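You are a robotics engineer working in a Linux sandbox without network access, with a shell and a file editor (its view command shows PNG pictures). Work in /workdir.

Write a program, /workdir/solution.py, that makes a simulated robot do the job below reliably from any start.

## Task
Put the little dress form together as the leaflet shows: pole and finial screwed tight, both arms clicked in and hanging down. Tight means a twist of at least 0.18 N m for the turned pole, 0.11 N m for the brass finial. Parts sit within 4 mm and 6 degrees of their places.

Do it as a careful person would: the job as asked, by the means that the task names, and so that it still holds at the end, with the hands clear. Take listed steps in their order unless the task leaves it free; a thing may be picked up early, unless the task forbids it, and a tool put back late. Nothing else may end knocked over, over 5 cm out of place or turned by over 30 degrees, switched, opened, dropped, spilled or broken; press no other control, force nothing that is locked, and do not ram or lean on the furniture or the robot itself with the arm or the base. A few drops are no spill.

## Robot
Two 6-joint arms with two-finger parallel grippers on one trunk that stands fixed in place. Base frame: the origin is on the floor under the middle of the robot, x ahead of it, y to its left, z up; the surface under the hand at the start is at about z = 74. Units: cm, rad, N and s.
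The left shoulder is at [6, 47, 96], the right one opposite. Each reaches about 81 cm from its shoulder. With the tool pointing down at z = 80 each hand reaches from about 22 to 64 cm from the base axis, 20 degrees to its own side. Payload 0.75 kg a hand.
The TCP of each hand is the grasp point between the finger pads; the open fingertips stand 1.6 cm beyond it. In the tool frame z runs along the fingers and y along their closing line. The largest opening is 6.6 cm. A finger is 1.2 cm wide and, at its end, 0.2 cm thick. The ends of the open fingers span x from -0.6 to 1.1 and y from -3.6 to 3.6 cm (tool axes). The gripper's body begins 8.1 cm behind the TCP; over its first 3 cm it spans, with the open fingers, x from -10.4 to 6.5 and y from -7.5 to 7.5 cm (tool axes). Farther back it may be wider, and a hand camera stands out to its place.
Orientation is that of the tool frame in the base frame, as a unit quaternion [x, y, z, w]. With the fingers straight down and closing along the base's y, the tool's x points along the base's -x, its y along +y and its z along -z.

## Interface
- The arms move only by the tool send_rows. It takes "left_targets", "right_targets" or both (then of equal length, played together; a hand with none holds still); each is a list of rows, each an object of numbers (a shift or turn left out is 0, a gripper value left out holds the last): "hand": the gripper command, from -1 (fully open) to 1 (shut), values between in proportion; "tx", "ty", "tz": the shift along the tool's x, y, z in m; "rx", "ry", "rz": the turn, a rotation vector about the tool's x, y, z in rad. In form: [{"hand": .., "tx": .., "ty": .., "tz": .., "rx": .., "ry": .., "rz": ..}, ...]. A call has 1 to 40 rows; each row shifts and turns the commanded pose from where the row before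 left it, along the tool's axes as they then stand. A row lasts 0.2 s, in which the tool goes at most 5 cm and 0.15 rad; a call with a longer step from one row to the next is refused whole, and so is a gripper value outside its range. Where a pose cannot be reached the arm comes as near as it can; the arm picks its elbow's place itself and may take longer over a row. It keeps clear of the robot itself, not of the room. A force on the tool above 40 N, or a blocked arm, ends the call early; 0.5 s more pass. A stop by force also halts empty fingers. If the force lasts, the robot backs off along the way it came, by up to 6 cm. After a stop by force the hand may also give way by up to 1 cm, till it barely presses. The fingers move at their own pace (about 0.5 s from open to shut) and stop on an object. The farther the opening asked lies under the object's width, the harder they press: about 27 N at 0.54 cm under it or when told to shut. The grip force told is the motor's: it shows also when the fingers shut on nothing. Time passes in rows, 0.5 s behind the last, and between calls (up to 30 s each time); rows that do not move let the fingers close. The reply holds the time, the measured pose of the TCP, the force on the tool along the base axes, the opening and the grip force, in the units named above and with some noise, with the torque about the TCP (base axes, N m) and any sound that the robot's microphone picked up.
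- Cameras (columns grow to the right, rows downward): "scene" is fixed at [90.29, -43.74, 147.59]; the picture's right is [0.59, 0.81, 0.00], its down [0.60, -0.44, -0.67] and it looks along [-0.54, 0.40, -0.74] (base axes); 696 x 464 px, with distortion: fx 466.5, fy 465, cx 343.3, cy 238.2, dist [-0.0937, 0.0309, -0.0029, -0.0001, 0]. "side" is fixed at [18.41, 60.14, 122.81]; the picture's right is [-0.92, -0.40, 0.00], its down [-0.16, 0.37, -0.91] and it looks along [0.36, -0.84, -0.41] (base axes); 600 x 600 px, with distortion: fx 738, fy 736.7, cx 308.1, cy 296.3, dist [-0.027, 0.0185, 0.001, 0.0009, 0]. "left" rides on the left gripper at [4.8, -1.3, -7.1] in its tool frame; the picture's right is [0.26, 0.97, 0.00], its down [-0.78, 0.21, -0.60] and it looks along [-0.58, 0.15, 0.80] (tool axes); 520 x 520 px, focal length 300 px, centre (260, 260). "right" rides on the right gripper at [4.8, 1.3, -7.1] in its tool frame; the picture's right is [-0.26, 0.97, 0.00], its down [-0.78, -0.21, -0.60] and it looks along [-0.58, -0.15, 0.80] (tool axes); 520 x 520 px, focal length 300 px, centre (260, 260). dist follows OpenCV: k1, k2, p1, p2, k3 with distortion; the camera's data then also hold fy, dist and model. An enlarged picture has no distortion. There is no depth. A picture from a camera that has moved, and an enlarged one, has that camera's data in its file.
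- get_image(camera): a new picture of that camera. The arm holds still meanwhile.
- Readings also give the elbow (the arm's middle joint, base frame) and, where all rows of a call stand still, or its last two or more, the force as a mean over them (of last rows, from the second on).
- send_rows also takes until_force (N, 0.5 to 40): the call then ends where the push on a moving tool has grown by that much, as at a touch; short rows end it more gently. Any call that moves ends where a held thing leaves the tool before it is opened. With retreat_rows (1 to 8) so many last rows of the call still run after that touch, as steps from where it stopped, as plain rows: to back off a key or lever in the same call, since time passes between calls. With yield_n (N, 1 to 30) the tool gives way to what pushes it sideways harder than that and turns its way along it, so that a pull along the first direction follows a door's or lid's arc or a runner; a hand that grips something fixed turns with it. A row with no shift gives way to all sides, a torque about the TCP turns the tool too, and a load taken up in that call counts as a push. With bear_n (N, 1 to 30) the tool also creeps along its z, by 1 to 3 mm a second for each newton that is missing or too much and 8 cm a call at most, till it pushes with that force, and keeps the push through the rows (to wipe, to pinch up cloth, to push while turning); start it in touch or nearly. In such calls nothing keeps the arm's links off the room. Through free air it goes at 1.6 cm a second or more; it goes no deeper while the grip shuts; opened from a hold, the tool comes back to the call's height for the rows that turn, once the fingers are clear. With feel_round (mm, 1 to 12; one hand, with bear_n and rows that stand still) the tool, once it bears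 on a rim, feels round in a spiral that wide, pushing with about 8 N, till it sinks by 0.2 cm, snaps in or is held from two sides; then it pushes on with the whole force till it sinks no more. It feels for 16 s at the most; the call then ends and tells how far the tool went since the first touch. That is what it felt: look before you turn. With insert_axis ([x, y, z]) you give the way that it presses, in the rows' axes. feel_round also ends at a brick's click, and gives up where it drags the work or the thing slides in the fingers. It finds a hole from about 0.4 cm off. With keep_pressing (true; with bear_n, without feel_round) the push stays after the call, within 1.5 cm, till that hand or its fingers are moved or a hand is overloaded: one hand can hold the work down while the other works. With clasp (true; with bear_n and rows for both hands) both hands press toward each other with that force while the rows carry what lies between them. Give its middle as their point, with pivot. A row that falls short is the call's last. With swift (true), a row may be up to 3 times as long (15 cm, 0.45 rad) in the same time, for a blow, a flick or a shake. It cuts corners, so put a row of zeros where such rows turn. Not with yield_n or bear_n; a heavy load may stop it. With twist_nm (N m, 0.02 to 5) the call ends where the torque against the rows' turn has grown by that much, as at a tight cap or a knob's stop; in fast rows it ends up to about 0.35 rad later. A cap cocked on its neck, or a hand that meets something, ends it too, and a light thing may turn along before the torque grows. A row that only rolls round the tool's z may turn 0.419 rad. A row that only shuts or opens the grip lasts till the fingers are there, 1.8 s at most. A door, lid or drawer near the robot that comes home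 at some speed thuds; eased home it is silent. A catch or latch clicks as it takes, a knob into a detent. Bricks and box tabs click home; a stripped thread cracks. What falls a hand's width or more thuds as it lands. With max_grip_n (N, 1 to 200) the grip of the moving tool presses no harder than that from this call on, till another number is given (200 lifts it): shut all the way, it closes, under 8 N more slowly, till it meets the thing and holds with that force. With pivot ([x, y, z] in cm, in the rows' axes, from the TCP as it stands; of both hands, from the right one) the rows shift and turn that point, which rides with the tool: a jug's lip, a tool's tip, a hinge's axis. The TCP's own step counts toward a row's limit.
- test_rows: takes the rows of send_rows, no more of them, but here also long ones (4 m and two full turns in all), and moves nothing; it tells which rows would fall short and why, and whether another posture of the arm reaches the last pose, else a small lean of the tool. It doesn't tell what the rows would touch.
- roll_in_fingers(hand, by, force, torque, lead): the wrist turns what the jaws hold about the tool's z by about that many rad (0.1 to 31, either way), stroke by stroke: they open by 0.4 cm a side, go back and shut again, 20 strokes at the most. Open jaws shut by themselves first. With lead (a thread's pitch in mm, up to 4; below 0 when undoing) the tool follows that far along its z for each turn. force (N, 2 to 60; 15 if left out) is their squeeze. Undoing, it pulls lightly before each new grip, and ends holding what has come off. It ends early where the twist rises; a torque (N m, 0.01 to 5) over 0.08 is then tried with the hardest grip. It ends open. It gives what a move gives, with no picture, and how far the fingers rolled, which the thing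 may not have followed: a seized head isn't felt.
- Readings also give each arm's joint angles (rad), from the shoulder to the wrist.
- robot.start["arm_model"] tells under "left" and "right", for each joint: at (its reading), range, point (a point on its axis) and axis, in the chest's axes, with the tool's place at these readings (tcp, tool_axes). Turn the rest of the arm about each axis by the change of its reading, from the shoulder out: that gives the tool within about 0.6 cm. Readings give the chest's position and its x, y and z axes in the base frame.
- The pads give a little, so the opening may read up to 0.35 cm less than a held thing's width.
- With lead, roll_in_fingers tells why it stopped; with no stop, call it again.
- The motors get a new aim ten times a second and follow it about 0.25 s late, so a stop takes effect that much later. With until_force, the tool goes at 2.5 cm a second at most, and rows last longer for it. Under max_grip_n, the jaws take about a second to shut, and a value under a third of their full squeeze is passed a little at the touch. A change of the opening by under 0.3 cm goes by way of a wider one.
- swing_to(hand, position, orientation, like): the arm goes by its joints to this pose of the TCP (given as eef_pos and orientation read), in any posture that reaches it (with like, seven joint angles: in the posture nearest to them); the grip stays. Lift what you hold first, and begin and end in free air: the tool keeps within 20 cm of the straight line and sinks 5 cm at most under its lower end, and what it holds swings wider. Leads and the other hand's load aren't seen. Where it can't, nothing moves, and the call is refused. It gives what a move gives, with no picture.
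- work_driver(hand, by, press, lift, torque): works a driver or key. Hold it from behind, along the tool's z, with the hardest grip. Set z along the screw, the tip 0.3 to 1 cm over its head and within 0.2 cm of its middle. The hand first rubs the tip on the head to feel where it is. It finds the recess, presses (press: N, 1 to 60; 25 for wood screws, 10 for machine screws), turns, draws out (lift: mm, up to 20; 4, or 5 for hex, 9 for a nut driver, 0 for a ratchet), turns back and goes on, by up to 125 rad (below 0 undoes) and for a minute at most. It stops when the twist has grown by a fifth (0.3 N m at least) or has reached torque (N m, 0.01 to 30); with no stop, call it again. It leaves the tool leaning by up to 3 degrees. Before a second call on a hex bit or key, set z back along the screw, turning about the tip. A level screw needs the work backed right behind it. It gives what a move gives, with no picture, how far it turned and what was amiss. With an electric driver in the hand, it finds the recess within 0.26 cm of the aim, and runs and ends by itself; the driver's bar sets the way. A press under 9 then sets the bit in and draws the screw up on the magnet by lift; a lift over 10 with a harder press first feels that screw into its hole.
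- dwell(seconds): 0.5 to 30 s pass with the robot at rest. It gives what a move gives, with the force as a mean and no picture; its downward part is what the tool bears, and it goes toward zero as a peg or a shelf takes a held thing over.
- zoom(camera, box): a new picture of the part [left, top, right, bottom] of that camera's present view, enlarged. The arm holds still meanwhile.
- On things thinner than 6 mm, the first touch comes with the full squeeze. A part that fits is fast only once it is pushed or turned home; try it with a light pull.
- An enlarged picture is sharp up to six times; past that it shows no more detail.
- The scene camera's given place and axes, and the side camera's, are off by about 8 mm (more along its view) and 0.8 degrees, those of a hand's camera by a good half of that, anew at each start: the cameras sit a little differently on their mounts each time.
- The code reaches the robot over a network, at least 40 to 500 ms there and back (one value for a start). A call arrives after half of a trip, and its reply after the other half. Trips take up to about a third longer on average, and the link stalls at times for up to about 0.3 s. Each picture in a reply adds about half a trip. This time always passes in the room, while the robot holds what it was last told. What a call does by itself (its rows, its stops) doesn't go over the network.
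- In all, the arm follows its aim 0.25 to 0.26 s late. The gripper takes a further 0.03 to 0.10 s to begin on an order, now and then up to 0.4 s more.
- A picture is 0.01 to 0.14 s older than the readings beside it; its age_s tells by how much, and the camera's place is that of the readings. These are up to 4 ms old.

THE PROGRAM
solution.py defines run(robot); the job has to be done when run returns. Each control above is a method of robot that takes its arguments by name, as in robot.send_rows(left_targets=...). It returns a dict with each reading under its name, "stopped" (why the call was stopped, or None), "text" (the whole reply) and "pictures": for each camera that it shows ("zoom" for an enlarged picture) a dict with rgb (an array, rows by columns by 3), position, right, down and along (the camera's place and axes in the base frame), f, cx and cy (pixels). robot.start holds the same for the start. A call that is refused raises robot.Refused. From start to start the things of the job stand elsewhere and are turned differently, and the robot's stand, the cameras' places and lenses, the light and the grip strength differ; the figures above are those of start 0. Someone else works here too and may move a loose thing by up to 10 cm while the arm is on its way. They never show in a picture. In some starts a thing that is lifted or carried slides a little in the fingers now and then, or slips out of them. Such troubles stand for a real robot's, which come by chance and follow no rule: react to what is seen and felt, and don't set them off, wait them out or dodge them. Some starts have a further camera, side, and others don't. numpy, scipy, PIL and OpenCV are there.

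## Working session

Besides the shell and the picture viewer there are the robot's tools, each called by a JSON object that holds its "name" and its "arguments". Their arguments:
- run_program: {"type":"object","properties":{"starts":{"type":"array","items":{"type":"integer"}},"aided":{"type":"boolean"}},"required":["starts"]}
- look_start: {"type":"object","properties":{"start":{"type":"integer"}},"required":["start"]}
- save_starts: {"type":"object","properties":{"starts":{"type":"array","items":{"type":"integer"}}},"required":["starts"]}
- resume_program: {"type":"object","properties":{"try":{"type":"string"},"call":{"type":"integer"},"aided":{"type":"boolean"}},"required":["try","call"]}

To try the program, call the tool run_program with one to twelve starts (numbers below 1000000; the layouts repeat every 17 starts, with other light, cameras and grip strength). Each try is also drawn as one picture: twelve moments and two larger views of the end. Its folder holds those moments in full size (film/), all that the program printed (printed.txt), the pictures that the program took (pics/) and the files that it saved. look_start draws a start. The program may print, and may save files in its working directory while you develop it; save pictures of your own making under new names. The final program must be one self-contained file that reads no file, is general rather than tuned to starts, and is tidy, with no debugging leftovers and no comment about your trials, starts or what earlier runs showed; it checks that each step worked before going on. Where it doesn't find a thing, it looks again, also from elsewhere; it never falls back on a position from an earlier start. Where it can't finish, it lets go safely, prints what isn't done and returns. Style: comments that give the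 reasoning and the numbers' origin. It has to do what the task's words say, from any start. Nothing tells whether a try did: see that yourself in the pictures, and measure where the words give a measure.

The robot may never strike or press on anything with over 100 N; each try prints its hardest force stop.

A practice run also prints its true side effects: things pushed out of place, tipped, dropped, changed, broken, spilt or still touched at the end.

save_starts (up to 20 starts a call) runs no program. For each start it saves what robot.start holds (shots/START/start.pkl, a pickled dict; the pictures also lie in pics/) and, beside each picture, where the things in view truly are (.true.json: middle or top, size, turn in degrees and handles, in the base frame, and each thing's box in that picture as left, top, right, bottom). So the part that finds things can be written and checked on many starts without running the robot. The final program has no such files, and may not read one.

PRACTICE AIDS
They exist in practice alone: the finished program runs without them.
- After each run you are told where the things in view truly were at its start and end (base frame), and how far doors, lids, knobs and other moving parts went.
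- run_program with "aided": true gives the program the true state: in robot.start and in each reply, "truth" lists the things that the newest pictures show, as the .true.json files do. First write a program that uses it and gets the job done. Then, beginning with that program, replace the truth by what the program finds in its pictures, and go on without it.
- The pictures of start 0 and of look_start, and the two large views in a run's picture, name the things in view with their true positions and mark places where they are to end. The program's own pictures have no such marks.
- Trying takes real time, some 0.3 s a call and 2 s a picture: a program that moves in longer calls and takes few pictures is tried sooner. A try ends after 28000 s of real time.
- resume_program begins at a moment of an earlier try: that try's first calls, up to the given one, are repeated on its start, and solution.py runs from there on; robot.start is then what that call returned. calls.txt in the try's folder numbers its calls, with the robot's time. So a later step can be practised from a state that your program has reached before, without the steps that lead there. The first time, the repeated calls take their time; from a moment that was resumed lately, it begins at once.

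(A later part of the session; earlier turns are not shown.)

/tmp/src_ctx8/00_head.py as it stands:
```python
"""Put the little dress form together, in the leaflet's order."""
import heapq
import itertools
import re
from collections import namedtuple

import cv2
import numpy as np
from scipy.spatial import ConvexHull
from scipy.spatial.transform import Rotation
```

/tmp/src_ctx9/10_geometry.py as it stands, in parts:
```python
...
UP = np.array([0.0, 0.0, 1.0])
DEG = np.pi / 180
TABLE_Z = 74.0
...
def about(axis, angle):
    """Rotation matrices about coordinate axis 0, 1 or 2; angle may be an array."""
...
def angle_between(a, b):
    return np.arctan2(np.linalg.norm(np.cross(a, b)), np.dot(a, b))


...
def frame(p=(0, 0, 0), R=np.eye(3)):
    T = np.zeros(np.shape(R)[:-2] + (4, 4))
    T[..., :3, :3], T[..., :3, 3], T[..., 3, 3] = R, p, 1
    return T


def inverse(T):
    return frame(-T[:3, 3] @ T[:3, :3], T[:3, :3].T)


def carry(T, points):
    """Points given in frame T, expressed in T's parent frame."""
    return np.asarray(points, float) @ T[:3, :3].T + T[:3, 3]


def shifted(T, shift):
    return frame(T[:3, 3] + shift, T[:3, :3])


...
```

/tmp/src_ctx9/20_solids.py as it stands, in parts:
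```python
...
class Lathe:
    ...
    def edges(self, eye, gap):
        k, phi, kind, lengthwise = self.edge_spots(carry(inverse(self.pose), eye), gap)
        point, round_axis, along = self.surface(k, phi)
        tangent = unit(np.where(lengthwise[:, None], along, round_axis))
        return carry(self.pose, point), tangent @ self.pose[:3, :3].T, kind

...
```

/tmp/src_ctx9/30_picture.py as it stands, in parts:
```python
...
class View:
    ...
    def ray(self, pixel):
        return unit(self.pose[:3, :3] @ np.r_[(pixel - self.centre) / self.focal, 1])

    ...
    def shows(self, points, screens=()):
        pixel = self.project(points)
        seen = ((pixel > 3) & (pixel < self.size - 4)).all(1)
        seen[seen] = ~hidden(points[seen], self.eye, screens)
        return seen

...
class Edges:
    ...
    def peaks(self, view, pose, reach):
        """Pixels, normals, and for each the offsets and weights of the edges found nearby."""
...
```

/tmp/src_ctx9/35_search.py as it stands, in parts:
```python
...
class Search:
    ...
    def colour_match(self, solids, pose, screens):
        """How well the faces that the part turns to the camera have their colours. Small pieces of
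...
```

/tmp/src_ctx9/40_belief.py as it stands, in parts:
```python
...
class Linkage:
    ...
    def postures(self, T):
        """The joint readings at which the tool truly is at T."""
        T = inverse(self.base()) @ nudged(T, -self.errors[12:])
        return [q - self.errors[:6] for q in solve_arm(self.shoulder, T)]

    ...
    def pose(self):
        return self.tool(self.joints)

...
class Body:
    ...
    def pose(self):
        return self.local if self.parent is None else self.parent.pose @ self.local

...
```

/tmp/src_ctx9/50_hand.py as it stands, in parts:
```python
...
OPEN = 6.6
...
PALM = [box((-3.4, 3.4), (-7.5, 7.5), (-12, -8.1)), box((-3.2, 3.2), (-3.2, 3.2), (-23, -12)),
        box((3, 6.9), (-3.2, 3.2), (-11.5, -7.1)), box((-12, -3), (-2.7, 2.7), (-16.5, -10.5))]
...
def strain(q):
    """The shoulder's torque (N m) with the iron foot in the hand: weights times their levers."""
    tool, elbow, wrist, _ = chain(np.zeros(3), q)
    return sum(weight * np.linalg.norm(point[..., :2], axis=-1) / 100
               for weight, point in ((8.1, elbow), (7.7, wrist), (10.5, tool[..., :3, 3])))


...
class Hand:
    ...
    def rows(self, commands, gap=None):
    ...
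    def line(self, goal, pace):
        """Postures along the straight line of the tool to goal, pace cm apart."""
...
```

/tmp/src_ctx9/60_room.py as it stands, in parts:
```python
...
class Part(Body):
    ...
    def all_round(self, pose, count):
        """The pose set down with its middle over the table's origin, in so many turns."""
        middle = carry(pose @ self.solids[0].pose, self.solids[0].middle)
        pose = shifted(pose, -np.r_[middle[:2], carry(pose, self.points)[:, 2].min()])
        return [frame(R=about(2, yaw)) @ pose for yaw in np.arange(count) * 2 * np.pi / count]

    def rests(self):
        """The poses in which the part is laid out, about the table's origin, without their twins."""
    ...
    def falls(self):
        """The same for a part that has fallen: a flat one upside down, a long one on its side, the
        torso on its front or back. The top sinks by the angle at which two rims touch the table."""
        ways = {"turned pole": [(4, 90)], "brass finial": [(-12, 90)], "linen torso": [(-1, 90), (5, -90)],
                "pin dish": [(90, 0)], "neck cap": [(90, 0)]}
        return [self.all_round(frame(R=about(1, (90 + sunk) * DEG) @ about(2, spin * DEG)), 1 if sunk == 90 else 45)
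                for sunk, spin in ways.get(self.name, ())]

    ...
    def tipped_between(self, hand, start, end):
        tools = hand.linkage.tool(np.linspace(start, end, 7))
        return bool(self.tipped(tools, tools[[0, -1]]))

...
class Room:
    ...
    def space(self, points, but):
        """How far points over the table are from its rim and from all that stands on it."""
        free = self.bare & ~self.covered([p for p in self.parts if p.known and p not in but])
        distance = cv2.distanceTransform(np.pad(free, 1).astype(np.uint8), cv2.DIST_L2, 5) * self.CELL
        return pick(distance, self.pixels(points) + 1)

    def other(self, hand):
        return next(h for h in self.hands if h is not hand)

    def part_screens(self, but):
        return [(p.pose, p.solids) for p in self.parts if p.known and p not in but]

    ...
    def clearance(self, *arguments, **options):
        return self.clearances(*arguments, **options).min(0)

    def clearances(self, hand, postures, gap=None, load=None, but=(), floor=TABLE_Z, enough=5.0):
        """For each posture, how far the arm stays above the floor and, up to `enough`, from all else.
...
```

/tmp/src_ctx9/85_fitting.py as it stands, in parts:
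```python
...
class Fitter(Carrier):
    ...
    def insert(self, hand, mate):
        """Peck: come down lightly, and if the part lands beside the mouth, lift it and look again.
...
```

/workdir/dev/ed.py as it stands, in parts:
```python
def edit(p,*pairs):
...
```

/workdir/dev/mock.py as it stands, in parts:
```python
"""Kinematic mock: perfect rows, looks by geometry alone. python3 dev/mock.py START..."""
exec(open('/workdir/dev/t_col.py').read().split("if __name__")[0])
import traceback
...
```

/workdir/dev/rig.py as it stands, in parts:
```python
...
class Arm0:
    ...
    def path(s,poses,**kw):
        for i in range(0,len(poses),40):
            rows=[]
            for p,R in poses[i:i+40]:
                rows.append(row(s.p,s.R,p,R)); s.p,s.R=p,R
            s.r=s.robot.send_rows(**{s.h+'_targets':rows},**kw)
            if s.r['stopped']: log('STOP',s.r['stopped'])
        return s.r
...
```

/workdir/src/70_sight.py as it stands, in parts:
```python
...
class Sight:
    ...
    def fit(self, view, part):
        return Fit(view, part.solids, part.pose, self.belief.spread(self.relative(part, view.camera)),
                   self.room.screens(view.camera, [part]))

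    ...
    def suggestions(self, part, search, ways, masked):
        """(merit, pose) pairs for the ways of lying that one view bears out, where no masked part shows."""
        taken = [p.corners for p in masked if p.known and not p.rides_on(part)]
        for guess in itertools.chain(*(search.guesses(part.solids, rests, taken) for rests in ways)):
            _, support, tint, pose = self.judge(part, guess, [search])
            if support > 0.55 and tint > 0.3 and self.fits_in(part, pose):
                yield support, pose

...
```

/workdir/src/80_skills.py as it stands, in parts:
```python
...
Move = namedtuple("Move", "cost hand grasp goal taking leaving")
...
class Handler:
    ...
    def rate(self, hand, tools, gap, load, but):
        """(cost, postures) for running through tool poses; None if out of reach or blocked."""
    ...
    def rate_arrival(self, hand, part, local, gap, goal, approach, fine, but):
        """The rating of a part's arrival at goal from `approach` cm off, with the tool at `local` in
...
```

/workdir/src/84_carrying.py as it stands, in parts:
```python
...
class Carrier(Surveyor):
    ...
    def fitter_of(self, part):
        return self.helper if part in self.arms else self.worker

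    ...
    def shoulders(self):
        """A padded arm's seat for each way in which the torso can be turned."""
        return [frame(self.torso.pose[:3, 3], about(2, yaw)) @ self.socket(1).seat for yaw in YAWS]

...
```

```bash
cd /workdir; cat src/00_head.py; sed -n 1,100p src/30_picture.py; cat dev/build.py
```

```text
"""Put the little dress form together, in the leaflet's order."""
import functools
import heapq
import itertools
import re
from collections import namedtuple

import cv2
import numpy as np
from scipy.spatial import ConvexHull
from scipy.spatial.transform import Rotation
# ---------------------------------------------------------------------------------------------
# Pictures: fitting a known shape to the edges in one picture
# ---------------------------------------------------------------------------------------------
def camera_pose(picture):
    u, _, vt = np.linalg.svd(np.c_[picture["right"], picture["down"], picture["along"]])
    return frame(picture["position"], u @ vt)


class View:
    """A picture without distortion and the best present guess at its camera's pose."""

    def __init__(self, picture):
        self.rgb = np.ascontiguousarray(picture["rgb"])
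        self.pose = camera_pose(picture)
        self.focal = float(picture["f"])
        self.centre = np.array([picture["cx"], picture["cy"]]) - 0.5  # pixel centres count from 0
        if picture.get("dist") is not None:
            given, wanted = (np.array([[self.focal, 0, self.centre[0]], [0, fy, self.centre[1]], [0, 0, 1]])
                             for fy in (picture["fy"], self.focal))
            self.rgb = cv2.undistort(self.rgb, given, np.array(picture["dist"], float), None, wanted)
        self.size = np.array(self.rgb.shape[1::-1])
        tone = self.tone()
        self.light = tone.sum(2)
        # Many views are kept at a time, so the slopes are stored as short integers, in thousandths.
        self.slope = [np.rint(cv2.Sobel(tone, cv2.CV_32F, i, 1 - i, scale=1000 / 8)).astype(np.int16) for i in (1, 0)]
        self.grain = max(float(np.median(np.linalg.norm(self.slope[0][::4, ::4] / 1000, axis=2))), 0.04)

    def tone(self):
        """The root evens out the grain between dark and bright areas."""
        return np.sqrt(cv2.GaussianBlur(self.rgb.astype(np.float32), (0, 0), 0.7) + 4)

    def slopes(self, window=np.s_[:, :]):
        return [slope[window] / np.float32(1000) for slope in self.slope]

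    @property
    def eye(self):
        return self.pose[:3, 3]

    def project(self, points):
        local = (np.asarray(points, float) - self.eye) @ self.pose[:3, :3]
        return local[..., :2] / np.maximum(local[..., 2:], 1e-3) * self.focal + self.centre

    def ray(self, pixel):
        return unit(self.pose[:3, :3] @ np.r_[(pixel - self.centre) / self.focal, 1])

    def on_plane(self, pixel, z):
        ray = self.ray(pixel)
        return self.eye + ray * (z - self.eye[2]) / min(ray[2], -1e-3)

    def shows(self, points, screens=()):
        pixel = self.project(points)
        seen = ((pixel > 3) & (pixel < self.size - 4)).all(1)
        seen[seen] = ~hidden(points[seen], self.eye, screens)
        return seen

    def pixel_rates(self, points, origin):
        """How the points' pixels move with a twist about origin: shape (n, 2, 6)."""
        R = self.pose[:3, :3]
        local = (points - self.eye) @ R
        by_shift = (R.T[:2] - (local[:, :2] / local[:, 2:])[..., None] * R[:, 2]) \
            * (self.focal / local[:, 2])[:, None, None]
        return np.concatenate([by_shift, np.cross((points - origin)[:, None], by_shift)], 2)

    def edge_maps(self, scale=1.0, window=np.s_[:, :]):
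        """For each of eight directions of the normal, how clearly an edge runs near each pixel."""
        gx, gy = self.slopes(window)
        xx, xy, yy = (gx * gx).sum(2), (gx * gy).sum(2), (gy * gy).sum(2)
        for c, s, _ in map(level, np.arange(8) * np.pi / 8):
            across = c * c * xx + 2 * c * s * xy + s * s * yy
            power = np.maximum(across - 3 * (xx + yy - across), 0)
            support = cv2.dilate((power / (power + (4 * self.grain) ** 2)).astype(np.float32), np.ones((3, 3)))
            support = cv2.resize(support, None, fx=scale, fy=scale, interpolation=cv2.INTER_AREA)
            yield cv2.GaussianBlur(support, (0, 0), 0.8)

    def edge_strength(self, pixel, normal, kind, reach, tape_px):
        """Strength of an edge (or of a dark line) in half-pixel steps along each normal."""
        steps = np.arange(-reach, reach + 0.1, 0.5)
        tangent = normal[:, ::-1] * [-1, 1]

        def sample(image, rows=slice(None), offset=0.0):
            line = pixel[rows, None] + normal[rows, None] * (steps + offset)[:, None]
            return sum(cv2.remap(image, (line + d * tangent[rows, None]).astype(np.float32), None,
                                 cv2.INTER_LINEAR, borderMode=cv2.BORDER_REPLICATE) / np.float32(3) for d in (-1.5, 0, 1.5))

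        gx, gy = (sample(slope) / 1000 for slope in self.slope)
        across, along = (((gx * d[:, :1, None] + gy * d[:, 1:, None]) ** 2).sum(2) for d in (normal, tangent))
        strength = np.sqrt(np.maximum(across - 3 * along, 0))
        tape = kind == TAPE
        if tape.any():
            one, middle, other = (sample(self.light, tape, d) for d in (-tape_px, 0, tape_px))
            strength[tape] = np.maximum(np.minimum(one, other) - middle, 0) / 4
        return steps, strength


class Edges:
    """The edges that a shape at `pose` would show in a view; without screens, also beyond its rim."""

    def __init__(self, view, solids, pose, screens, spacing=5):
        distance = np.linalg.norm(pose[:3, 3] - view.eye)
        self.px_per_cm = view.focal / distance
import glob,sys,base64,zlib
def source(extra=()):
    out=[]
    for f in sorted(glob.glob('/workdir/src/*.py'))+list(extra):
        if f.endswith('.pkl'): out.append('CK=pickle.loads(zlib.decompress(base64.b64decode(%r)))'%base64.b64encode(zlib.compress(open(f,'rb').read())))
        else: out.append(open(f).read().strip('\n'))
    return '\n\n\n'.join(out)+'\n'
if __name__=='__main__':
    open('/workdir/solution.py','w').write(source(sys.argv[1:]))
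```

```bash
cd /workdir; cp -r src /tmp/src_ctx10; grep -n "\.ray(\|on_plane" src/*.py dev/*.py /tmp/*.py | head -20; grep -n "edges.peaks" src/*.py; sed -n 72,82p src/60_room.py; echo ...; sed -n 320,352p src/60_room.py; echo ...; sed -n 145,200p src/70_sight.py
```

```text
src/30_picture.py:46:    def on_plane(self, pixel, z):
src/30_picture.py:47:        ray = self.ray(pixel)
/tmp/t13.py:3:print('mast foot',v.on_plane(np.array([229,88.]),83.5),v.on_plane(np.array([215,88.]),83.5),v.on_plane(np.array([245,88.]),83.5))
src/30_picture.py:192:            pixel, normal, offset, weight = edges.peaks(view, self.pose, np.ceil(2.5 * wide.max() + 1))
                for sunk, spin in ways.get(self.name, ())]

    def leanings(self):
        """And for one that has come to rest propped on another, by steps of its tilt."""
        flat = self.solids in (DISH, COLLAR, CAP)
        lying = self.falls() + [self.rests()] * (flat or self.solids is ARM)
        tilts = (0.3, 0.7) if flat else (-0.2, 0.2) if self.heavy else (-0.45, -0.2, 0.2, 0.45)
        return [self.all_round(frame(R=about(1, tilt)) @ poses[0], 12 if flat else 45) for poses in lying for tilt in tilts]

    def wrong_way_up(self, pose):
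        return pose[2, 0] > np.sin(28 * DEG) if self.solids is ARM else pose[2, 2] < -0.7
...
                needed[:, np.abs(line[:, 4]) < hand.STRAIGHT] *= 2
            if roomy(line[1:]).min() < min(roomy(start), 0):
                return False
            if hand.held is not None:
                stalls = hand.held.solids is FOOT and b[1] < a[1] - 0.01 and strain(line).max() > hand.strength + 0.3
                if stalls or hand.held.tipped(tools, ends):
                    return False
            return all((self.clearances(hand, line[i::4], gap, floor=floor, enough=needed.max()) >= needed[:, i::4]).all()
                       for i in range(min(4, len(line))))

        def free_back(a, b):
            return free(b, a)

        if free(start, goal):
            return [goal]
        outs, ins = [start], [goal]
        for height in (4, 4, 5, 6, 6, 7):
            for ladder, joins in ((outs, free), (ins, free_back)):
                higher = next((q for q in self.rungs(hand, ladder[-1], height, gap) if joins(ladder[-1], q)), None)
                if higher is not None:
                    ladder.append(higher)
                    for i, j in itertools.product(range(len(outs)), range(len(ins))):
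                        if (outs[i] is higher or ins[j] is higher) and free(outs[i], ins[j]):
                            return self.shortened(outs[:i + 1] + ins[j::-1], free)
        # Two trees of random postures grow toward each other, first from close by.
        random, trees = np.random.default_rng(0), [[outs[:i + 1] for i in range(len(outs))],
                                                   [ins[:i + 1] for i in range(len(ins))]]
        for spread in np.linspace(0.15, 0.5, 150):
            q = outs[-1] + (ins[-1] - outs[-1]) * random.random() + ([0, -0.5, 0, 0, 0, 0] + random.normal(size=6)) * spread
            q = np.clip(q, JOINT_LOW + [0.1, 0.1, 0.5, 0.1, 0.1, 0.1], JOINT_HIGH - 0.1)
            q[4] = np.copysign(max(abs(q[4]), hand.STRAIGHT), q[4])
            joined = []
            for tree, joins in zip(trees, (free, free_back)):
...
        search = Search(view, self.room.screens(camera, self.room.parts))
        search.seen = seen
        return search

    def judge(self, part, pose, searches):
        """(weight of evidence, mean edge support, mean colour match, fitted pose) over the views."""
        rows, riders = [], [p for p in self.room.parts if p is not part and p.rides_on(part)]
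        screens = self.room.part_screens([part, *riders]) + [(pose @ inverse(part.pose) @ p.pose, p.solids) for p in riders]
        for search in searches:
            hiding = search.robot_screens() + screens
            if search.view.shows(carry(pose, part.hull.corners), hiding).mean() > 0.3:
                fit = Fit(search.view, part.solids, pose, FOUND_PRIOR, hiding)
                if fit.share > 0.4 and fit.count >= 15:
                    rows.append([fit.share, fit.edges.px_per_cm, fit.support, search.colour_match(part.solids, fit.pose, hiding),
                                 *fit.twist * [1, 1, 0, 0, 0, 1]])
        if not rows:
            return 0, 0, 0, pose
        rows = np.array(rows)
        support, tint, *twist = np.average(rows[:, 2:], 0, rows[:, 0] * np.minimum(rows[:, 1], 16))
        return rows[:, 0].sum(), support, tint, nudged(pose, np.array(twist))

    def fits_in(self, part, pose):
        """It does not lie within another part, though one that has fallen may be propped on it."""
        depths = (p.hull.distance(carry(inverse(p.pose) @ pose, part.points))
                  for p in self.room.parts if p.known and not p.rides_on(part))
        return all(np.quantile(depth, 0.2 * part.upset) > -0.3 for depth in depths)

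    def suggestions(self, part, search, ways, masked):
        """(merit, pose) pairs for the ways of lying that one view bears out, where no masked part shows."""
        taken = [p.corners for p in masked if p.known and not p.rides_on(part)]
        for guess in itertools.chain(*(search.guesses(part.solids, rests, taken) for rests in ways)):
            _, support, tint, pose = self.judge(part, guess, [search])
            if support > 0.55 and tint > 0.3 and self.fits_in(part, pose):
                yield support, pose

    def accept(self, part, poses, searches, evidence, propped=False):
        """Place the part by the best of the poses if that holds up in all views."""
        for _, support, tint, pose in self.rank(part, poses, searches, evidence):
            if support >= (0.62 if part.stuffed and not propped else 0.76) and support + 0.6 * tint >= 1.0:
                part.place(pose, propped)
                return True
        return False

    def find(self, part, searches, evidence=1.6, sweep=True):
        """Search the views for a loose part that lies on the table."""
        candidates = [(1, part.pose)] if part.known else []
        for search in searches:
            search.refresh()
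        for search in searches[:6 * sweep]:
            candidates += self.suggestions(part, search, [part.rests(), *(part.falls() if part.upset else ())], self.room.parts)
        return self.accept(part, distinct(candidates, 5), searches, evidence)

    def find_propped(self, part, searches):
        """Search the newest view for a part that has come to rest on another. That leaves its
        distance open, so each guess is also tried nearer to the camera, and fitted freely to all views."""
        eye, poses = searches[0].view.eye, []
```

```bash
cd /workdir; sed -n 105,205p src/80_skills.py; echo ...; sed -n 38,50p src/82_survey.py; echo ...; sed -n 24,34p src/84_carrying.py; echo ...; sed -n 100,112p src/89_hanging.py; cat dev/ed.py
```

```text
    def rate(self, hand, tools, gap, load, but):
        """(cost, postures) for running through tool poses; None if out of reach or blocked."""
        for q in sorted(hand.postures(tools[0]), key=awkwardness):
            postures = [q]
            try:
                for tool in tools[1:]:
                    postures.append(hand.posture(tool, postures[-1], 0.05))
            except Trouble:
                continue
            # The fingertips may come close to the table; nothing else should come close to anything.
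            clear = self.room.clearance(hand, postures, gap, load, [*but, self.room.other(hand)], TABLE_Z - 1.5, 2).min()
            palm = carry(tools[0], np.vstack([block.corners for block in PALM]))[:, 2].min() - TABLE_Z
            clear = min(clear, palm - 0.5)
            if clear > 0.4:
                return awkwardness(q) + 0.8 * max(1.6 - clear, 0) ** 2, postures
        return None

    def run_up(self, hand, part, tool):
        """Far out, the shoulder cannot lift the iron foot. This is the shortest free way to draw
        it nearer over the table first, or None."""
        if part is not self.foot:
            return np.zeros(3)
        outline = carry(part.pose, part.points[part.points[:, 2] < 0.5])
        for length, swing in itertools.product((0, 2, 4, 6, 9, 12), (0, 0.4, -0.4, 0.8, -0.8)):
            draw = length * level(heading(hand.shoulder - tool[:3, 3]) + swing)
            if any(strain(q) < hand.strength for q in hand.postures(shifted(tool, draw))) and \
                    (length == 0 or self.room.space(outline + np.linspace(draw, 0 * draw, 4, False)[:, None], [part]).min() > 0.8):
                return draw
        return None

    def rate_arrival(self, hand, part, local, gap, goal, approach, fine, but):
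        """The rating of a part's arrival at goal from `approach` cm off, with the tool at `local` in
        the part's frame. It comes from above, but a padded arm goes into its shoulder peg first.
        Such `fine` work is unsteady with a stretched elbow, and needs some way left in every joint.
        The other hand's camera watches it, so the gripper's body should not lean toward that arm."""
        tool, off = goal @ local, -goal[:3, 0] if fine and part in self.arms else UP
        rated = self.rate(hand, [tool, tool @ frame((0, 0, -4)), shifted(tool, off * approach)], gap, [], [part, *but])
        if rated is None:
            return None
        cost, postures = rated
        spare = np.minimum(postures - JOINT_LOW, JOINT_HIGH - postures).min()
        in_view = -tool[:3, 2] @ level(heading(self.room.other(hand).shoulder - tool[:3, 3])) * (part not in self.arms)
        cost += fine * (5 * max(1.1 - postures[-1][2], 0) + 4 * max(0.35 - spare, 0) + 2 * max(in_view, 0))
        return cost + 1.5 * (part is self.foot) * max(strain(postures[0]) - hand.strength - 2, 0), postures

    def deliveries(self, hand, goals, approach, fine=False, but=()):
        """Moves of the held part to the goals, as it now lies in the fingers; the cheapest first."""
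        part, moves = hand.held, []
        for cost, goal in goals:
            rated = self.rate_arrival(hand, part, inverse(part.local), min(hand.gap + 2.2, OPEN), goal, approach, fine, but)
            if rated:
                cost += rated[0] + 3 * part.tipped_between(hand, hand.joints, rated[1][-1])
                moves.append(Move(cost + 0.02 * np.abs(rated[1][-1] - hand.joints).sum(), hand, None, goal, None, rated[1]))
        if not moves:
            raise NoWay(f"the {hand.side} arm cannot set the {part.name} down as it holds it")
        return sorted(moves, key=lambda move: move.cost)

    def bring(self, hand, moves):
        """Go to where the first of the moves begins for which there is a way, and return that move."""
        for _ in range(4):
            try:
                self.go(hand, moves[0].leaving)
                return moves[0]
            except NoWay:
                moves = unlike(moves[0], moves)
            if not moves:
                break
        raise NoWay(f"no free way for the {hand.side} arm")

    def choose(self, part, grasps, goals, approach, hands, fine=False, but=()):
        """The cheapest way to take the part to one of the goals, (cost, pose) pairs."""
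        quick, exact, options = {}, {}, []

        def at_least(hand, tool):
            key = hand.side, (tool.round(2) + 0).tobytes()
            if key not in quick:
                quick[key] = min(map(awkwardness, hand.postures(tool)), default=np.inf)
            return quick[key], key

        for hand, grasp in itertools.product(hands, grasps):
            taking, take_key = at_least(hand, part.pose @ grasp.local)
            for cost, goal in goals if taking < np.inf else ():
                leaving, leave_key = at_least(hand, goal @ grasp.local)
                if leaving < np.inf:
                    options.append((grasp.cost + cost + taking + leaving, cost, hand, grasp, goal, take_key, leave_key))
        best = None
        for bound, cost, hand, grasp, goal, take_key, leave_key in sorted(options, key=lambda option: option[0]):
            if best is not None and bound >= best.cost:
                break
            if take_key not in exact:
                tool = part.pose @ grasp.local
                back, draw = self.stand_off(part.pose, part, tool), self.run_up(hand, part, tool)
                rated = draw is not None and self.rate(
                    hand, [tool, shifted(tool, draw + UP * 3), tool @ frame((0, 0, -back / 2)), tool @ frame((0, 0, -back))],
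                    grasp.gap, [], [part])
                exact[take_key] = rated and (rated[0] + 0.2 * np.linalg.norm(draw), rated[1])
            if exact[take_key] and leave_key not in exact:
                exact[leave_key] = self.rate_arrival(hand, part, grasp.local, grasp.gap, goal, approach, fine, but)
            if exact[take_key] and exact[leave_key]:
                (taking_cost, taking), (leaving_cost, leaving) = exact[take_key], exact[leave_key]
...
    def back_on_seat(self, part, searches):
        """Whether the views show a lost part on its seat after all. It is then taken to be there."""
        mates = [self.socket(1), self.socket(-1)] if part in self.arms else [self.mates.get(part)]
        for mate in mates if part.upset else ():
            if mate and mate.base.known and mate.base in self.stack():
                seat = mate.base.pose @ shifted(mate.seat, mate.out * mate.loose / 2)
                if not any(p in self.arms and p.known and np.linalg.norm(p.pose[:3, 3] - seat[:3, 3]) < 1 for p in self.parts):
                    for search in searches:
                        search.refresh()
                    evidence, support, tint, _ = self.sight.judge(part, seat, searches)
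                    if evidence > 0.8 and support > 0.72 and tint > 0.3:
                        part.put(mate.base, seat, [0.15, 0.15, 0.3, 0.05, 0.02, 0.02])
                        part.known = True
...
        as near as may be to where the part's fitter works best, 44 cm from its shoulder."""
        spots, yaws = grid(*BENCH, 2), YAWS[::2 if part in self.arms else 24]
        outlines = np.array([carry(self.resting(part, np.zeros(3), yaw), part.points[::7]) for yaw in yaws])
        outlines = spots[:, None, None] + outlines
        space = self.room.space(outlines, [part]).min(2)
        near, far = (np.linalg.norm((spots - h.shoulder)[:, :2], axis=1)[:, None] for h in (self.fitter_of(part), carrier))
        cost = 0.05 * np.abs(near - 44) + 0.1 * np.maximum(far - 56, 0) + 3 / (space + 0.01)
        # The gripper's bracket sweeps 12.5 cm round the pole, at the height of the torso's chest.
        from_work = np.linalg.norm((outlines - self.place)[..., :2], axis=3).min(2)
        cost[np.minimum(space, from_work - (11 if part is self.torso else 6.5)) < 2] = np.inf
        places, taken = [], []
...
        move = self.hung_by[arm]
        self.straddle(holder, self.finial)
        self.present(holder, mate, move.goal)
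        if lying:
            self.take(arm, move)
            # As the arm now lies in the fingers, the torso may have to turn once more.
            move.grasp.local = inverse(arm.local)
            goals = [(0.6 * (angle_between(seat[:3, 0], move.goal[:3, 0]) > 5 * DEG), seat) for seat in self.shoulders()]
            onward = self.deliveries(hand, goals, OFF_SHOULDER, True, self.stack())[0]
            self.hung_by[arm] = onward._replace(grasp=move.grasp)
            self.present(holder, mate, onward.goal)
            self.go(hand, onward.leaving)
        else:
def edit(p,*pairs):
    p='/workdir/'+p;s=open(p).read()
    for a,b in pairs:
        if isinstance(a,tuple):
            i=s.index(a[0]);j=len(s) if a[1] is None else s.index(a[1],i);s=s[:i]+b+s[j:]
        else:
            assert s.count(a)>=1,(p,a);s=s.replace(a,b)
    open(p,'w').write(s)
```

```bash
cd /workdir; cat > /tmp/e_tidy.py <<'EOF'
import sys; sys.path.insert(0,'/workdir/dev')
from ed import edit
edit('src/30_picture.py',
 (('    def ray(self, pixel):','    def shows('),''),
 ('''            return sum(cv2.remap(image, (line + d * tangent[rows, None]).astype(np.float32), None,
                                 cv2.INTER_LINEAR, borderMode=cv2.BORDER_REPLICATE) / np.float32(3) for d in (-1.5, 0, 1.5))
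''','''            return sum(cv2.remap(image, (line + d * tangent[rows, None]).astype(np.float32), None, cv2.INTER_LINEAR,
                                 borderMode=cv2.BORDER_REPLICATE) / np.float32(3) for d in (-1.5, 0, 1.5))
'''),
 ('pixel, normal, offset, weight = edges.peaks(view, self.pose','_, normal, offset, weight = edges.peaks(view, self.pose'))
edit('src/60_room.py',
 ('''        return [self.all_round(frame(R=about(1, tilt)) @ poses[0], 12 if flat else 45) for poses in lying for tilt in tilts]
''','''        return [self.all_round(frame(R=about(1, tilt)) @ poses[0], 12 if flat else 45)
                for poses in lying for tilt in tilts]
'''),
 ('''            return all((self.clearances(hand, line[i::4], gap, floor=floor, enough=needed.max()) >= needed[:, i::4]).all()
                       for i in range(min(4, len(line))))
''','''            # Every fourth posture at a time, since most lines that are blocked show it at once.
            clear = (self.clearances(hand, line[i::4], gap, floor=floor, enough=needed.max()) >= needed[:, i::4]
                     for i in range(min(4, len(line))))
            return all(some.all() for some in clear)
'''),
 ('''            q = outs[-1] + (ins[-1] - outs[-1]) * random.random() + ([0, -0.5, 0, 0, 0, 0] + random.normal(size=6)) * spread
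''','''            q = outs[-1] + (ins[-1] - outs[-1]) * random.random()
            q = q + ([0, -0.5, 0, 0, 0, 0] + random.normal(size=6)) * spread
'''))
edit('src/70_sight.py',
 ('''        screens = self.room.part_screens([part, *riders]) + [(pose @ inverse(part.pose) @ p.pose, p.solids) for p in riders]
''','''        screens = self.room.part_screens([part, *riders])
        screens += [(pose @ inverse(part.pose) @ p.pose, p.solids) for p in riders]
'''),
 ('''                    rows.append([fit.share, fit.edges.px_per_cm, fit.support, search.colour_match(part.solids, fit.pose, hiding),
                                 *fit.twist * [1, 1, 0, 0, 0, 1]])
''','''                    tint = search.colour_match(part.solids, fit.pose, hiding)
                    rows.append([fit.share, fit.edges.px_per_cm, fit.support, tint, *fit.twist * [1, 1, 0, 0, 0, 1]])
'''),
 ('''        for search in searches[:6 * sweep]:
            candidates += self.suggestions(part, search, [part.rests(), *(part.falls() if part.upset else ())], self.room.parts)
''','''        for search in searches[:6 * sweep]:
            ways = [part.rests(), *(part.falls() if part.upset else ())]
            candidates += self.suggestions(part, search, ways, self.room.parts)
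'''))
edit('src/80_skills.py',
 ('''            clear = self.room.clearance(hand, postures, gap, load, [*but, self.room.other(hand)], TABLE_Z - 1.5, 2).min()
            palm = carry(tools[0], np.vstack([block.corners for block in PALM]))[:, 2].min() - TABLE_Z
            clear = min(clear, palm - 0.5)
''','''            clear = self.room.clearance(hand, postures, gap, load, [*but, self.room.other(hand)], TABLE_Z - 1.5, 2)
            palm = carry(tools[0], np.vstack([block.corners for block in PALM]))[:, 2].min() - TABLE_Z
            clear = min(clear.min(), palm - 0.5)
'''),
 ('''            if any(strain(q) < hand.strength for q in hand.postures(shifted(tool, draw))) and \\
                    (length == 0 or self.room.space(outline + np.linspace(draw, 0 * draw, 4, False)[:, None], [part]).min() > 0.8):
                return draw
''','''            if any(strain(q) < hand.strength for q in hand.postures(shifted(tool, draw))):
                swept = outline + np.linspace(draw, 0 * draw, 4, False)[:, None]
                if length == 0 or self.room.space(swept, [part]).min() > 0.8:
                    return draw
'''),
 ('''        part, moves = hand.held, []
        for cost, goal in goals:
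            rated = self.rate_arrival(hand, part, inverse(part.local), min(hand.gap + 2.2, OPEN), goal, approach, fine, but)
            if rated:
                cost += rated[0] + 3 * part.tipped_between(hand, hand.joints, rated[1][-1])
                moves.append(Move(cost + 0.02 * np.abs(rated[1][-1] - hand.joints).sum(), hand, None, goal, None, rated[1]))
''','''        part, gap, moves = hand.held, min(hand.gap + 2.2, OPEN), []
        for cost, goal in goals:
            rated = self.rate_arrival(hand, part, inverse(part.local), gap, goal, approach, fine, but)
            if rated:
                cost += rated[0] + 3 * part.tipped_between(hand, hand.joints, rated[1][-1])
                cost += 0.02 * np.abs(rated[1][-1] - hand.joints).sum()
                moves.append(Move(cost, hand, None, goal, None, rated[1]))
'''),
 ('''                rated = draw is not None and self.rate(
                    hand, [tool, shifted(tool, draw + UP * 3), tool @ frame((0, 0, -back / 2)), tool @ frame((0, 0, -back))],
                    grasp.gap, [], [part])
''','''                way_in = [tool @ frame((0, 0, -back / 2)), tool @ frame((0, 0, -back))]
                rated = draw is not None and self.rate(
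                    hand, [tool, shifted(tool, draw + UP * 3), *way_in], grasp.gap, [], [part])
'''))
edit('src/82_survey.py',
 ('''                if not any(p in self.arms and p.known and np.linalg.norm(p.pose[:3, 3] - seat[:3, 3]) < 1 for p in self.parts):
''','''                if not any(arm.known and np.linalg.norm(arm.pose[:3, 3] - seat[:3, 3]) < 1 for arm in self.arms):
'''))
edit('src/84_carrying.py',
 ('''        near, far = (np.linalg.norm((spots - h.shoulder)[:, :2], axis=1)[:, None] for h in (self.fitter_of(part), carrier))
''','''        near, far = (np.linalg.norm((spots - hand.shoulder)[:, :2], axis=1)[:, None]
                     for hand in (self.fitter_of(part), carrier))
'''))
edit('src/89_hanging.py',
 ('''            goals = [(0.6 * (angle_between(seat[:3, 0], move.goal[:3, 0]) > 5 * DEG), seat) for seat in self.shoulders()]
''','''            goals = [(0.6 * (angle_between(seat[:3, 0], move.goal[:3, 0]) > 5 * DEG), seat)
                     for seat in self.shoulders()]
'''))
EOF
python3 /tmp/e_tidy.py; awk 'length>120{print FILENAME":"FNR":"$0}' src/*.py; grep -n "def part_screens" -A8 src/60_room.py; grep -n "self.arms *=\|self.parts *=\|self.arms,\? .*=" src/*.py; sed -n 180,200p src/30_picture.py; grep -n "def stand_off" -A10 src/*.py
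```

```text
222:    def part_screens(self, but):
223-        return [(p.pose, p.solids) for p in self.parts if p.known and p not in but]
224-
225-    def screens(self, camera, but=()):
226-        """All that can hide something from the camera, as (pose, solids) pairs."""
227-        screens = self.part_screens(but) + [(np.eye(4), [PLATE])]
228-        for hand in self.hands:
229-            if hand in but:
230-                continue
src/60_room.py:161:        self.hands, self.parts = hands, parts
src/80_skills.py:57:        self.parts = [Part(self.belief, *shape) for shape in shapes]
src/80_skills.py:58:        self.foot, self.dish, self.pole, self.collar, self.torso, self.cap, self.finial, *self.arms = self.parts
src/84_carrying.py:208:        for arm in sorted(self.arms, key=lambda a: np.linalg.norm(a.centre - self.helper.shoulder)):
src/95_job.py:52:        arms = sorted(self.arms, key=lambda a: (a.parent is None, np.linalg.norm(a.centre - self.helper.shoulder)))
src/95_job.py:60:        arms = sorted(self.arms, key=lambda a: np.linalg.norm(a.centre - self.helper.shoulder))
            if step in (0, 3) and np.abs(self.pose - guess).max() > 0.03:
                edges = Edges(view, solids, self.pose, screens)
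                if len(edges.points) < 10:
                    return
            wide = np.hypot(width, edges.blur)
            _, normal, offset, weight = edges.peaks(view, self.pose, np.ceil(2.5 * wide.max() + 1))
            rates = view.pixel_rates(carry(self.pose, edges.points), self.pose[:3, 3])
            J = np.einsum("ni,nij->nj", normal, rates)
            so_far, move = twist_between(guess, self.pose), np.zeros(6)
            for _ in range(3):
                target, trust = nearest_edge(offset, weight, J @ move, wide)
                weighted = J.T * trust / (max(width, self.PIXEL_SD) ** 2 + edges.shared_variance)
                self.information = weighted @ J
                self.evidence = weighted @ (target + J @ so_far)
                move = np.linalg.solve(self.information + stiffness, self.evidence) - so_far
            self.pose = nudged(self.pose, move)
        self.twist = so_far + move
        self.surprise = self.twist @ stiffness @ self.twist
        self.edges, self.share, self.count = edges, edges.share, len(trust)
        self.support = float(nearest_edge(offset, weight, J @ move, np.hypot(0.85, edges.blur))[1].mean() / 0.85)
src/80_skills.py:101:    def stand_off(pose, part, tool):
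src/80_skills.py-102-        """How far the tool backs along its fingers till they are well clear of the part."""
src/80_skills.py-103-        local = carry(inverse(tool) @ pose, part.points)
src/80_skills.py-104-        return np.clip(TIP + 2.5 - local[np.abs(local[:, 0]) < 2, 2].min(initial=0), 5, 12)
src/80_skills.py-105-
src/80_skills.py-106-    def rate(self, hand, tools, gap, load, but):
src/80_skills.py-107-        """(cost, postures) for running through tool poses; None if out of reach or blocked."""
src/80_skills.py-108-        for q in sorted(hand.postures(tools[0]), key=awkwardness):
src/80_skills.py-109-            postures = [q]
src/80_skills.py-110-            try:
src/80_skills.py-111-                for tool in tools[1:]:
```

```bash
cd /workdir; cat src/95_job.py; cat /tmp/mall.sh
```

```text
# ---------------------------------------------------------------------------------------------
# The job: the leaflet's steps, each tried again after a look round if it goes wrong
# ---------------------------------------------------------------------------------------------
class Job(Hanger):
    def steps(self):
        return [("finding the parts", self.survey),
                ("1, the iron foot", self.set_foot),
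                ("2, the pin dish", lambda: self.put_on(self.dish)),
                ("3, the pole, screwed tight", self.screw_pole),
                ("4, the collar", lambda: self.put_on(self.collar)),
                ("5, the torso", self.put_torso_on),
                ("6, the neck cap", lambda: self.put_on(self.cap)),
                ("7, the finial, screwed tight", self.screw_finial),
                ("8, the first padded arm", lambda: self.add_arms(1)),
                ("8, the second padded arm", lambda: self.add_arms(2)),
                ("a last look", self.look_over)]

    def put_on(self, part):
        mate = self.mates[part]
        if part.parent is None or not mate.loose and not self.seated(part, mate):
            self.mount(part)

    def put_torso_on(self):
        self.lay_arms_ready()
        self.put_on(self.torso)

    def screw_pole(self):
        self.put_on(self.pole)
        self.screw(self.worker, self.pole, 0.18, 40)
        self.check_screwed(self.pole)

    def screw_finial(self):
        self.put_on(self.finial)
        self.steady(self.helper)
        self.screw(self.worker, self.finial, 0.11, 21)
        self.release(self.helper, self.torso)
        self.check_screwed(self.finial)

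    def check_screwed(self, part):
        self.belief.loosen(part.slot, [0, 0, 0.3, 0, 0, 0])
        self.view_mate(self.helper, part, self.mates[part])
        self.confirm(self.helper, part, self.mates[part], 0.25)

    def socket_for(self, arm):
        """The shoulder that the arm hangs in, else the free one, else the one toward the helper."""
        sides = [np.sign(a.local[0, 3]) * (1 if a is arm else -1) for a in self.arms if a.parent is self.torso]
        return self.socket(sides[0] if sides else
                           np.sign(self.torso.pose[:3, 0] @ (self.helper.shoulder - self.torso.centre)))

    def add_arms(self, count):
        """See to it that so many padded arms hang right."""
        arms = sorted(self.arms, key=lambda a: (a.parent is None, np.linalg.norm(a.centre - self.helper.shoulder)))
        for arm in arms[:count]:
            if arm.parent is None or not self.seated(arm, self.socket_for(arm)):
                self.hang(arm, self.socket_for(arm))

    def look_over(self):
        """With the hands off, see that the arms are still on and hang straight down."""
        self.add_arms(2)
        arms = sorted(self.arms, key=lambda a: np.linalg.norm(a.centre - self.helper.shoulder))
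        for hand, arm in zip((self.helper, self.worker), arms):
            self.view_mate(hand, arm, self.socket_for(arm))
            self.belief.loosen(arm.slot, [0.1, 0.02, 0.02, 0.05, 0.005, 0.005])
            self.confirm(hand, arm, self.socket_for(arm))
        for hand in self.hands:
            self.park(hand)

    def free_hand(self, hand):
        """Bring a hand to a safe state: nothing held, and clear of the parts."""
        hand.read(self.robot.dwell(seconds=0.5))
        hand.relax()
        part = hand.held
        if part is not None and hand.gap < hand.holding_gap / 2:
            part.lose()
            hand.held = hand.taken_from = None
        if hand.way_out is not None:
            way_out, hand.way_out = hand.way_out, None
            hand.glide(way_out)
        if hand.held is not None:
            self.put_back(hand)
        else:
            hand.grip(hand.gap + 1.6)
            near = min((p for p in self.parts if p.known), default=None,
                       key=lambda p: np.linalg.norm(carry(p.pose, p.points) - hand.pose[:3, 3], axis=1).min())
            if near is not None and self.room.clearance(hand, hand.joints, but=[self.room.other(hand)])[0] < 2.5:
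                self.back_off(hand, near)

    def recover(self):
        for hand in sorted(self.hands, key=lambda h: h.held is None):
            self.free_hand(hand)
        if self.room.clutter.size or self.room.bare.any():
            self.look_round()

    def work(self):
        """Returns the steps that are not done."""
        steps = self.steps()
        for done, (name, step) in enumerate(steps):
            for attempt in range(5):
                try:
                    if attempt:
                        self.recover()
                    step()
                    break
                except Trouble as trouble:
                    print(f"Step {name}: {trouble}.")
            else:
                return [name for name, _ in steps[done:]]
        return []

    def give_up(self):
        for action in (self.free_hand, self.park):
            for hand in self.hands:
                try:
                    action(hand)
                except Trouble as trouble:
                    print(f"While letting go: {trouble}.")


def finish(job):
    left = job.work()
    if left:
        job.give_up()
        print("Not done:", "; ".join(left))
    else:
        print("The dress form is together.")


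def run(robot):
    finish(Job(robot))
cd /workdir; export OMP_NUM_THREADS=1 OPENBLAS_NUM_THREADS=1
(python3 dev/mock.py ${A:-0 1 2 3 4 5 6 7 8} > /tmp/m1.txt 2>&1 &  python3 dev/mock.py ${B:-9 10 11 12 13 14 15 16} > /tmp/m2.txt 2>&1; wait)
cat /tmp/m1.txt /tmp/m2.txt | sed -e "s/ cpu [0-9]*\.[0-9]$//" -e "s/cost //; s/pitch /p/; s/    arrange /  /; s/[(')]//g; s/ -> .*//; s/left/L/; s/right/R/; s/  */ /g; s/\(iron\|pin\|turned\|brass\|linen\|neck\|padded\) //g; s/, \([LR]\)/ \1/; s/plan_work//; s/array//" | tr '\n' ';' | sed 's/START/\nS/g' | cut -c1-420; echo
```

```bash
cd /workdir; grep -n "^# [A-Z]" src/*.py | grep -B0 -A0 ":2:" ; grep -n "^class " src/*.py; sed -n 1,36p src/25_shapes.py; sed -n 1,60p src/80_skills.py
```

```text
src/10_geometry.py:2:# Geometry and kinematics. Poses are 4x4 matrices, lengths cm, angles rad.
--
src/20_solids.py:2:# Solids: what edges they show to a camera and what they hide
--
src/30_picture.py:2:# Pictures: fitting a known shape to the edges in one picture
src/35_search.py:2:# Searching a picture for a part that may lie anywhere on the table
--
src/40_belief.py:2:# Belief: one Kalman filter over the arms' errors, the cameras' mounts and the parts' poses
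src/50_hand.py:2:# One arm with its gripper: readings, rows, and moves that make up for the joints' friction
--
src/60_room.py:2:# The room: parts, what the arms have to keep clear of, and ways through it
src/70_sight.py:2:# Sight: aiming a camera, and feeding what it shows to the belief
src/80_skills.py:2:# Handling: picking parts up and putting them down
--
src/82_survey.py:2:# Surveying: finding the parts, and learning the arms' errors from the same pictures
src/84_carrying.py:2:# Making room, and shifting parts to where the hand that needs them reaches well
src/85_fitting.py:2:# Fitting: bringing a held part onto its stud or into its hole
src/87_screwing.py:2:# Screwing: long strokes of the last joint, with the fingers straight down the part's axis
src/89_hanging.py:2:# Hanging the padded arms: one hand pushes the peg, the other backs the form at its finial
src/95_job.py:2:# The job: the leaflet's steps, each tried again after a look round if it goes wrong
src/20_solids.py:14:class Lathe:
src/20_solids.py:111:class Block:
src/30_picture.py:9:class View:
src/30_picture.py:88:class Edges:
src/30_picture.py:157:class Fit:
src/35_search.py:29:class Search:
src/40_belief.py:4:class Belief:
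src/40_belief.py:48:class Linkage:
src/40_belief.py:95:class Body:
src/50_hand.py:8:class Trouble(Exception):
src/50_hand.py:12:class NoWay(Trouble):
src/50_hand.py:16:class Link:
src/50_hand.py:68:class Camera(Body):
src/50_hand.py:79:class Hand:
src/60_room.py:29:class Part(Body):
src/60_room.py:155:class Room:
src/70_sight.py:8:class Sight:
src/80_skills.py:18:class Grasp:
src/80_skills.py:49:class Handler:
src/82_survey.py:7:class Surveyor(Handler):
src/84_carrying.py:9:class Carrier(Surveyor):
src/85_fitting.py:4:class Fitter(Carrier):
src/87_screwing.py:7:class Screwer(Fitter):
src/89_hanging.py:4:class Hanger(Screwer):
src/95_job.py:4:class Job(Hanger):
# The parts, measured from enlarged pictures. Each has its origin in the middle of its underside,
# but for the padded arm: its origin is where the peg leaves the washer, the peg runs along x.
FOOT = [Lathe("iron", [(0, 0, 0), (0, 0, 5.484), (0.402, 0, 5.476), (0.512, 0, 5.405), (1.27, 0, 2.697),
                       (1.851, 0, 1.715), (2.2, 1, 1.7), (2.2, 0, 0)]),
        Lathe("steel", [(2.2, 0, 0), (2.2, 1, 0.29), (3.864, 0, 0.29), (4, 0, 0.19), (4, 0, 0)])]
DISH = [Lathe("brass", [(0, 0, 0.39), (0, 0, 2.362), (0.308, 0, 2.781), (1.42, 1, 2.784), (1.42, 1, 2.634),
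                        (0.632, 1, 2.536), (0.424, 1, 0.339), (0, 0, 0.39)])]
POLE = [Lathe("wood", [(0, 0, 0), (0, 0, 1.368), (0.6, 0, 1.38), (1.12, 0, 0.9), (1.618, 0, 0.891),
                       (2.889, 0, 1.304), (3.593, 0, 1.283), (4.238, 0, 1.235), (5.212, 0, 0.906),
                       (5.86, 0, 0.79), (6.15, 0, 1.17), (6.45, 1, 1.19), (6.5, 0, 0)]),
        Lathe("steel", [(6.5, 0, 0), (6.5, 1, 0.5), (12.178, 0, 0.495), (12.6, 0, 0.294), (12.6, 0, 0)])]
COLLAR = [Lathe("brass", [(0, 0, 0.55), (0, 0, 1.354), (0.14, 0, 1.51), (1.221, 1, 1.504), (1.375, 1, 1.356),
                          (1.38, 1, 0.62), (1.271, 1, 0.54), (0, 0, 0.55)])]
CAP = [Lathe("wood", [(0, 0, 0.3), (0, 0, 1.374), (0.136, 0, 1.527), (0.854, 0, 1.532), (0.998, 0, 1.163),
                      (1.004, 1, 0.279), (0, 0, 0.3)])]
FINIAL = [Lathe("brass", [(0, 0, 0), (0, 0, 0.831), (0.237, 0, 0.848), (0.633, 0, 0.601), (0.993, 0, 0.638),
                          (1.42, 0, 1.136), (2.337, 0, 1.206), (3.063, 0, 0.515), (3.584, 0, 0.102), (3.6, 0, 0)])]
SOCKET = np.array([5.0, 0.1, 15.48])  # mouth of the hole in the shoulder on the torso's +x side
TORSO = [Lathe("linen", [(0, 0, 0), (0, 0, 3.83, 0.08, 0.58, 0, 0.07), (1.2, 0, 3.95, 0.1, 0.6, 0, 0.07),
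                         (2.56, 2, 4.03, 0.12, 0.61, 0.01, 0.07), (4.2, 0, 3.62, 0.13, 0.58, 0, 0.06),
                         (6.0, 0, 3.03, 0.08, 0.48, 0, 0.06), (7.72, 2, 2.59, 0, 0.35, 0, 0.04),
                         (9.4, 0, 2.77, -0.06, 0.37, 0, 0.04), (11, 0, 3.07, -0.17, 0.42, -0.05, 0, 0.22),
                         (12.46, 2, 3.31, -0.2, 0.53, -0.07, 0.03, 0.75), (14, 0, 3.25, -0.24, 0.61, 0, 0, 0.09),
                         (15.6, 0, 2.92, 0.03, 0.88, 0.09, 0.11), (16.8, 0, 2.5, 0.25, 1.01, 0.13, 0.26),
                         (17.6, 0, 1.87, 0.15, 0.55, 0.08, 0.08), (18.38, 2, 1.4, 0.1, 0.01),
                         (20, 1, 1.31, 0, 0.01), (20, 0, 0)]),
         Lathe("brass", [(20, 0, 0), (20, 1, 0.235), (21.81, 0, 0.235), (21.9, 0, 0.16), (21.9, 0, 0)])]
TORSO += [Lathe("wood", [(3.6, 0, 0.31), (3.92, 0, 1.045), (4.92, 1, 1.05), (5, 0, 0.97), (5, 0, 0.44),
                         (4.87, 1, 0.31), (3.6, 0, 0.31)], frame(SOCKET * [0, 1, 1], about(1, s * np.pi / 2)))
          for s in (1, -1)]
ARM = [Lathe("linen", [(-14.55, 0, 0), (-14.52, 0, 0.22), (-14.3, 0, 0.5), (-13.84, 0, 0.63), (-7, 0, 0.87),
                       (0, 0, 1.08), (0.51, 0, 0.95), (0.82, 0, 0.69), (1, 0, 0.3), (1, 0, 0)],
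             frame((-1.11, 0, 0.4), about(1, 0.074))),
       Lathe("wood", [(-0.6, 0, 0), (-0.6, 0, 0.95), (0, 1, 0.95), (0, 0, 0)], frame(R=about(1, np.pi / 2))),
       Lathe("brass", [(0, 0, 0), (0, 1, 0.295), (0.74, 0, 0.29), (0.98, 0, 0.15), (0.98, 0, 0)],
             frame(R=about(1, np.pi / 2)))]
# ---------------------------------------------------------------------------------------------
# Handling: picking parts up and putting them down
# ---------------------------------------------------------------------------------------------
# Where each part is held: height on its axis, width there, and how far beyond the TCP.
HOLDS = {"iron foot": (3.2, 0.58, 0.8), "pin dish": (0.85, 5.57, 1.0), "turned pole": (4.2, 2.55, 1.1),
         "brass collar": (0.75, 3.0, 1.0), "linen torso": (19.3, 2.7, 1.0), "neck cap": (0.7, 3.06, 1.0),
         "brass finial": (1.9, 2.4, 0.5), "padded arm": (-3.0, 1.75, 0.9)}
# To be shifted only, a padded arm is held at its balance point, or lower if that is out of reach.
ARM_HOLDS = [(-6, 1.6, 0.9), (-9, 1.4, 0.9), (-12, 1.25, 0.9)]
# Pinched from straight above it would be held on two edges, and soon tip to either side. A hand
# that leans settles which: the sides at 30 degrees. Leaning more, the lower finger meets the table.
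ARM_LEAN = 0.35
# A torso that has fallen is held at its waist, which just goes between the open fingers.
WAIST = (8.2, 6.1, 1.1)
YAWS = np.arange(24) * 15 * DEG


class Grasp:
    """The tool's pose in a part's frame, the part's width there, and the opening to come with."""

    def __init__(self, local, width, cost, play=2.2):
        self.local, self.width, self.cost = local, width, cost
        self.gap = min(width + play, OPEN)


Move = namedtuple("Move", "cost hand grasp goal taking leaving")
# seat: the part's final pose in the base's frame; out: the way off it, in the same frame;
# entry: how far out the tip meets the mouth; mouth: where they meet, in the base's frame;
# loose: how far out a threaded part comes to rest before it is turned.
Mate = namedtuple("Mate", "base seat out entry mouth loose")
PEG = 0.98


def stacked(base, seat, top, loose=0.0):
    """The seat and the stud's top are heights on the base."""
    return Mate(base, frame(UP * seat), UP, top - seat, UP * top, loose)


def awkwardness(q):
    """The wrist is least exact when nearly straight, and a rolled forearm settles slowly."""
    return 0.3 * abs(q[3]) + 0.08 * abs(q[5]) + 3 * max(0.45 - abs(q[4]), 0) + 0.3 * (q[4] < 0) + max(0.7 - q[2], 0)


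def unlike(failed, moves):
    """The moves that arrive in another posture than one that has failed."""
    return [move for move in moves if np.abs(move.leaving[-1] - failed.leaving[-1]).max() > 0.3]


class Handler:
    def __init__(self, robot):
        robot = Link(robot)
        self.robot, self.belief = robot, Belief()
        self.hands = self.left, self.right = [Hand(robot, self.belief, side) for side in SHOULDER]
        shapes = [("iron foot", FOOT, True), ("pin dish", DISH), ("turned pole", POLE), ("brass collar", COLLAR),
                  ("linen torso", TORSO, True), ("neck cap", CAP), ("brass finial", FINIAL),
                  ("padded arm", ARM), ("padded arm", ARM)]
        self.parts = [Part(self.belief, *shape) for shape in shapes]
        self.foot, self.dish, self.pole, self.collar, self.torso, self.cap, self.finial, *self.arms = self.parts
        self.mates = {self.dish: stacked(self.foot, 2.2, 4), self.pole: stacked(self.foot, 2.6, 4, 0.4),
                      self.collar: stacked(self.pole, 6.5, 12.6), self.torso: stacked(self.pole, 7.88, 12.6),
```

```bash
cd /workdir; cat > /tmp/e_tidy2.py <<'EOF'
import sys; sys.path.insert(0,'/workdir/dev')
from ed import edit
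edit('src/00_head.py',
 ('"""Put the little dress form together, in the leaflet\'s order."""',
  '''"""Put the little dress form together, in the leaflet's order.

The parts are found by fitting their known shapes to the edges in the pictures. The fingertips lie
millimetres and degrees from where they are read, far more than a stud or a peg allows, so one Kalman
filter learns the arms' errors and the cameras' mounts along with the parts' poses, and each part is
watched onto its seat by the other hand's camera. Every step is checked by sight or by feel; one that
has gone wrong raises Trouble and is tried again after a look round.

The file runs from geometry and vision through the arms and their skills to the job itself, at the end.
"""'''))
edit('src/80_skills.py',
 ('self.hands = self.left, self.right = [Hand','self.hands = [Hand'))
EOF
grep -n "self\.left\b\|self\.right\b\|\.left\b\|\.right\b" src/*.py dev/mock.py dev/harness.py dev/off.py dev/drops.py | head
```

```text
src/80_skills.py:53:        self.hands = self.left, self.right = [Hand(robot, self.belief, side) for side in SHOULDER]
src/89_hanging.py:16:            aside = -1 if holder is self.left else 1
```

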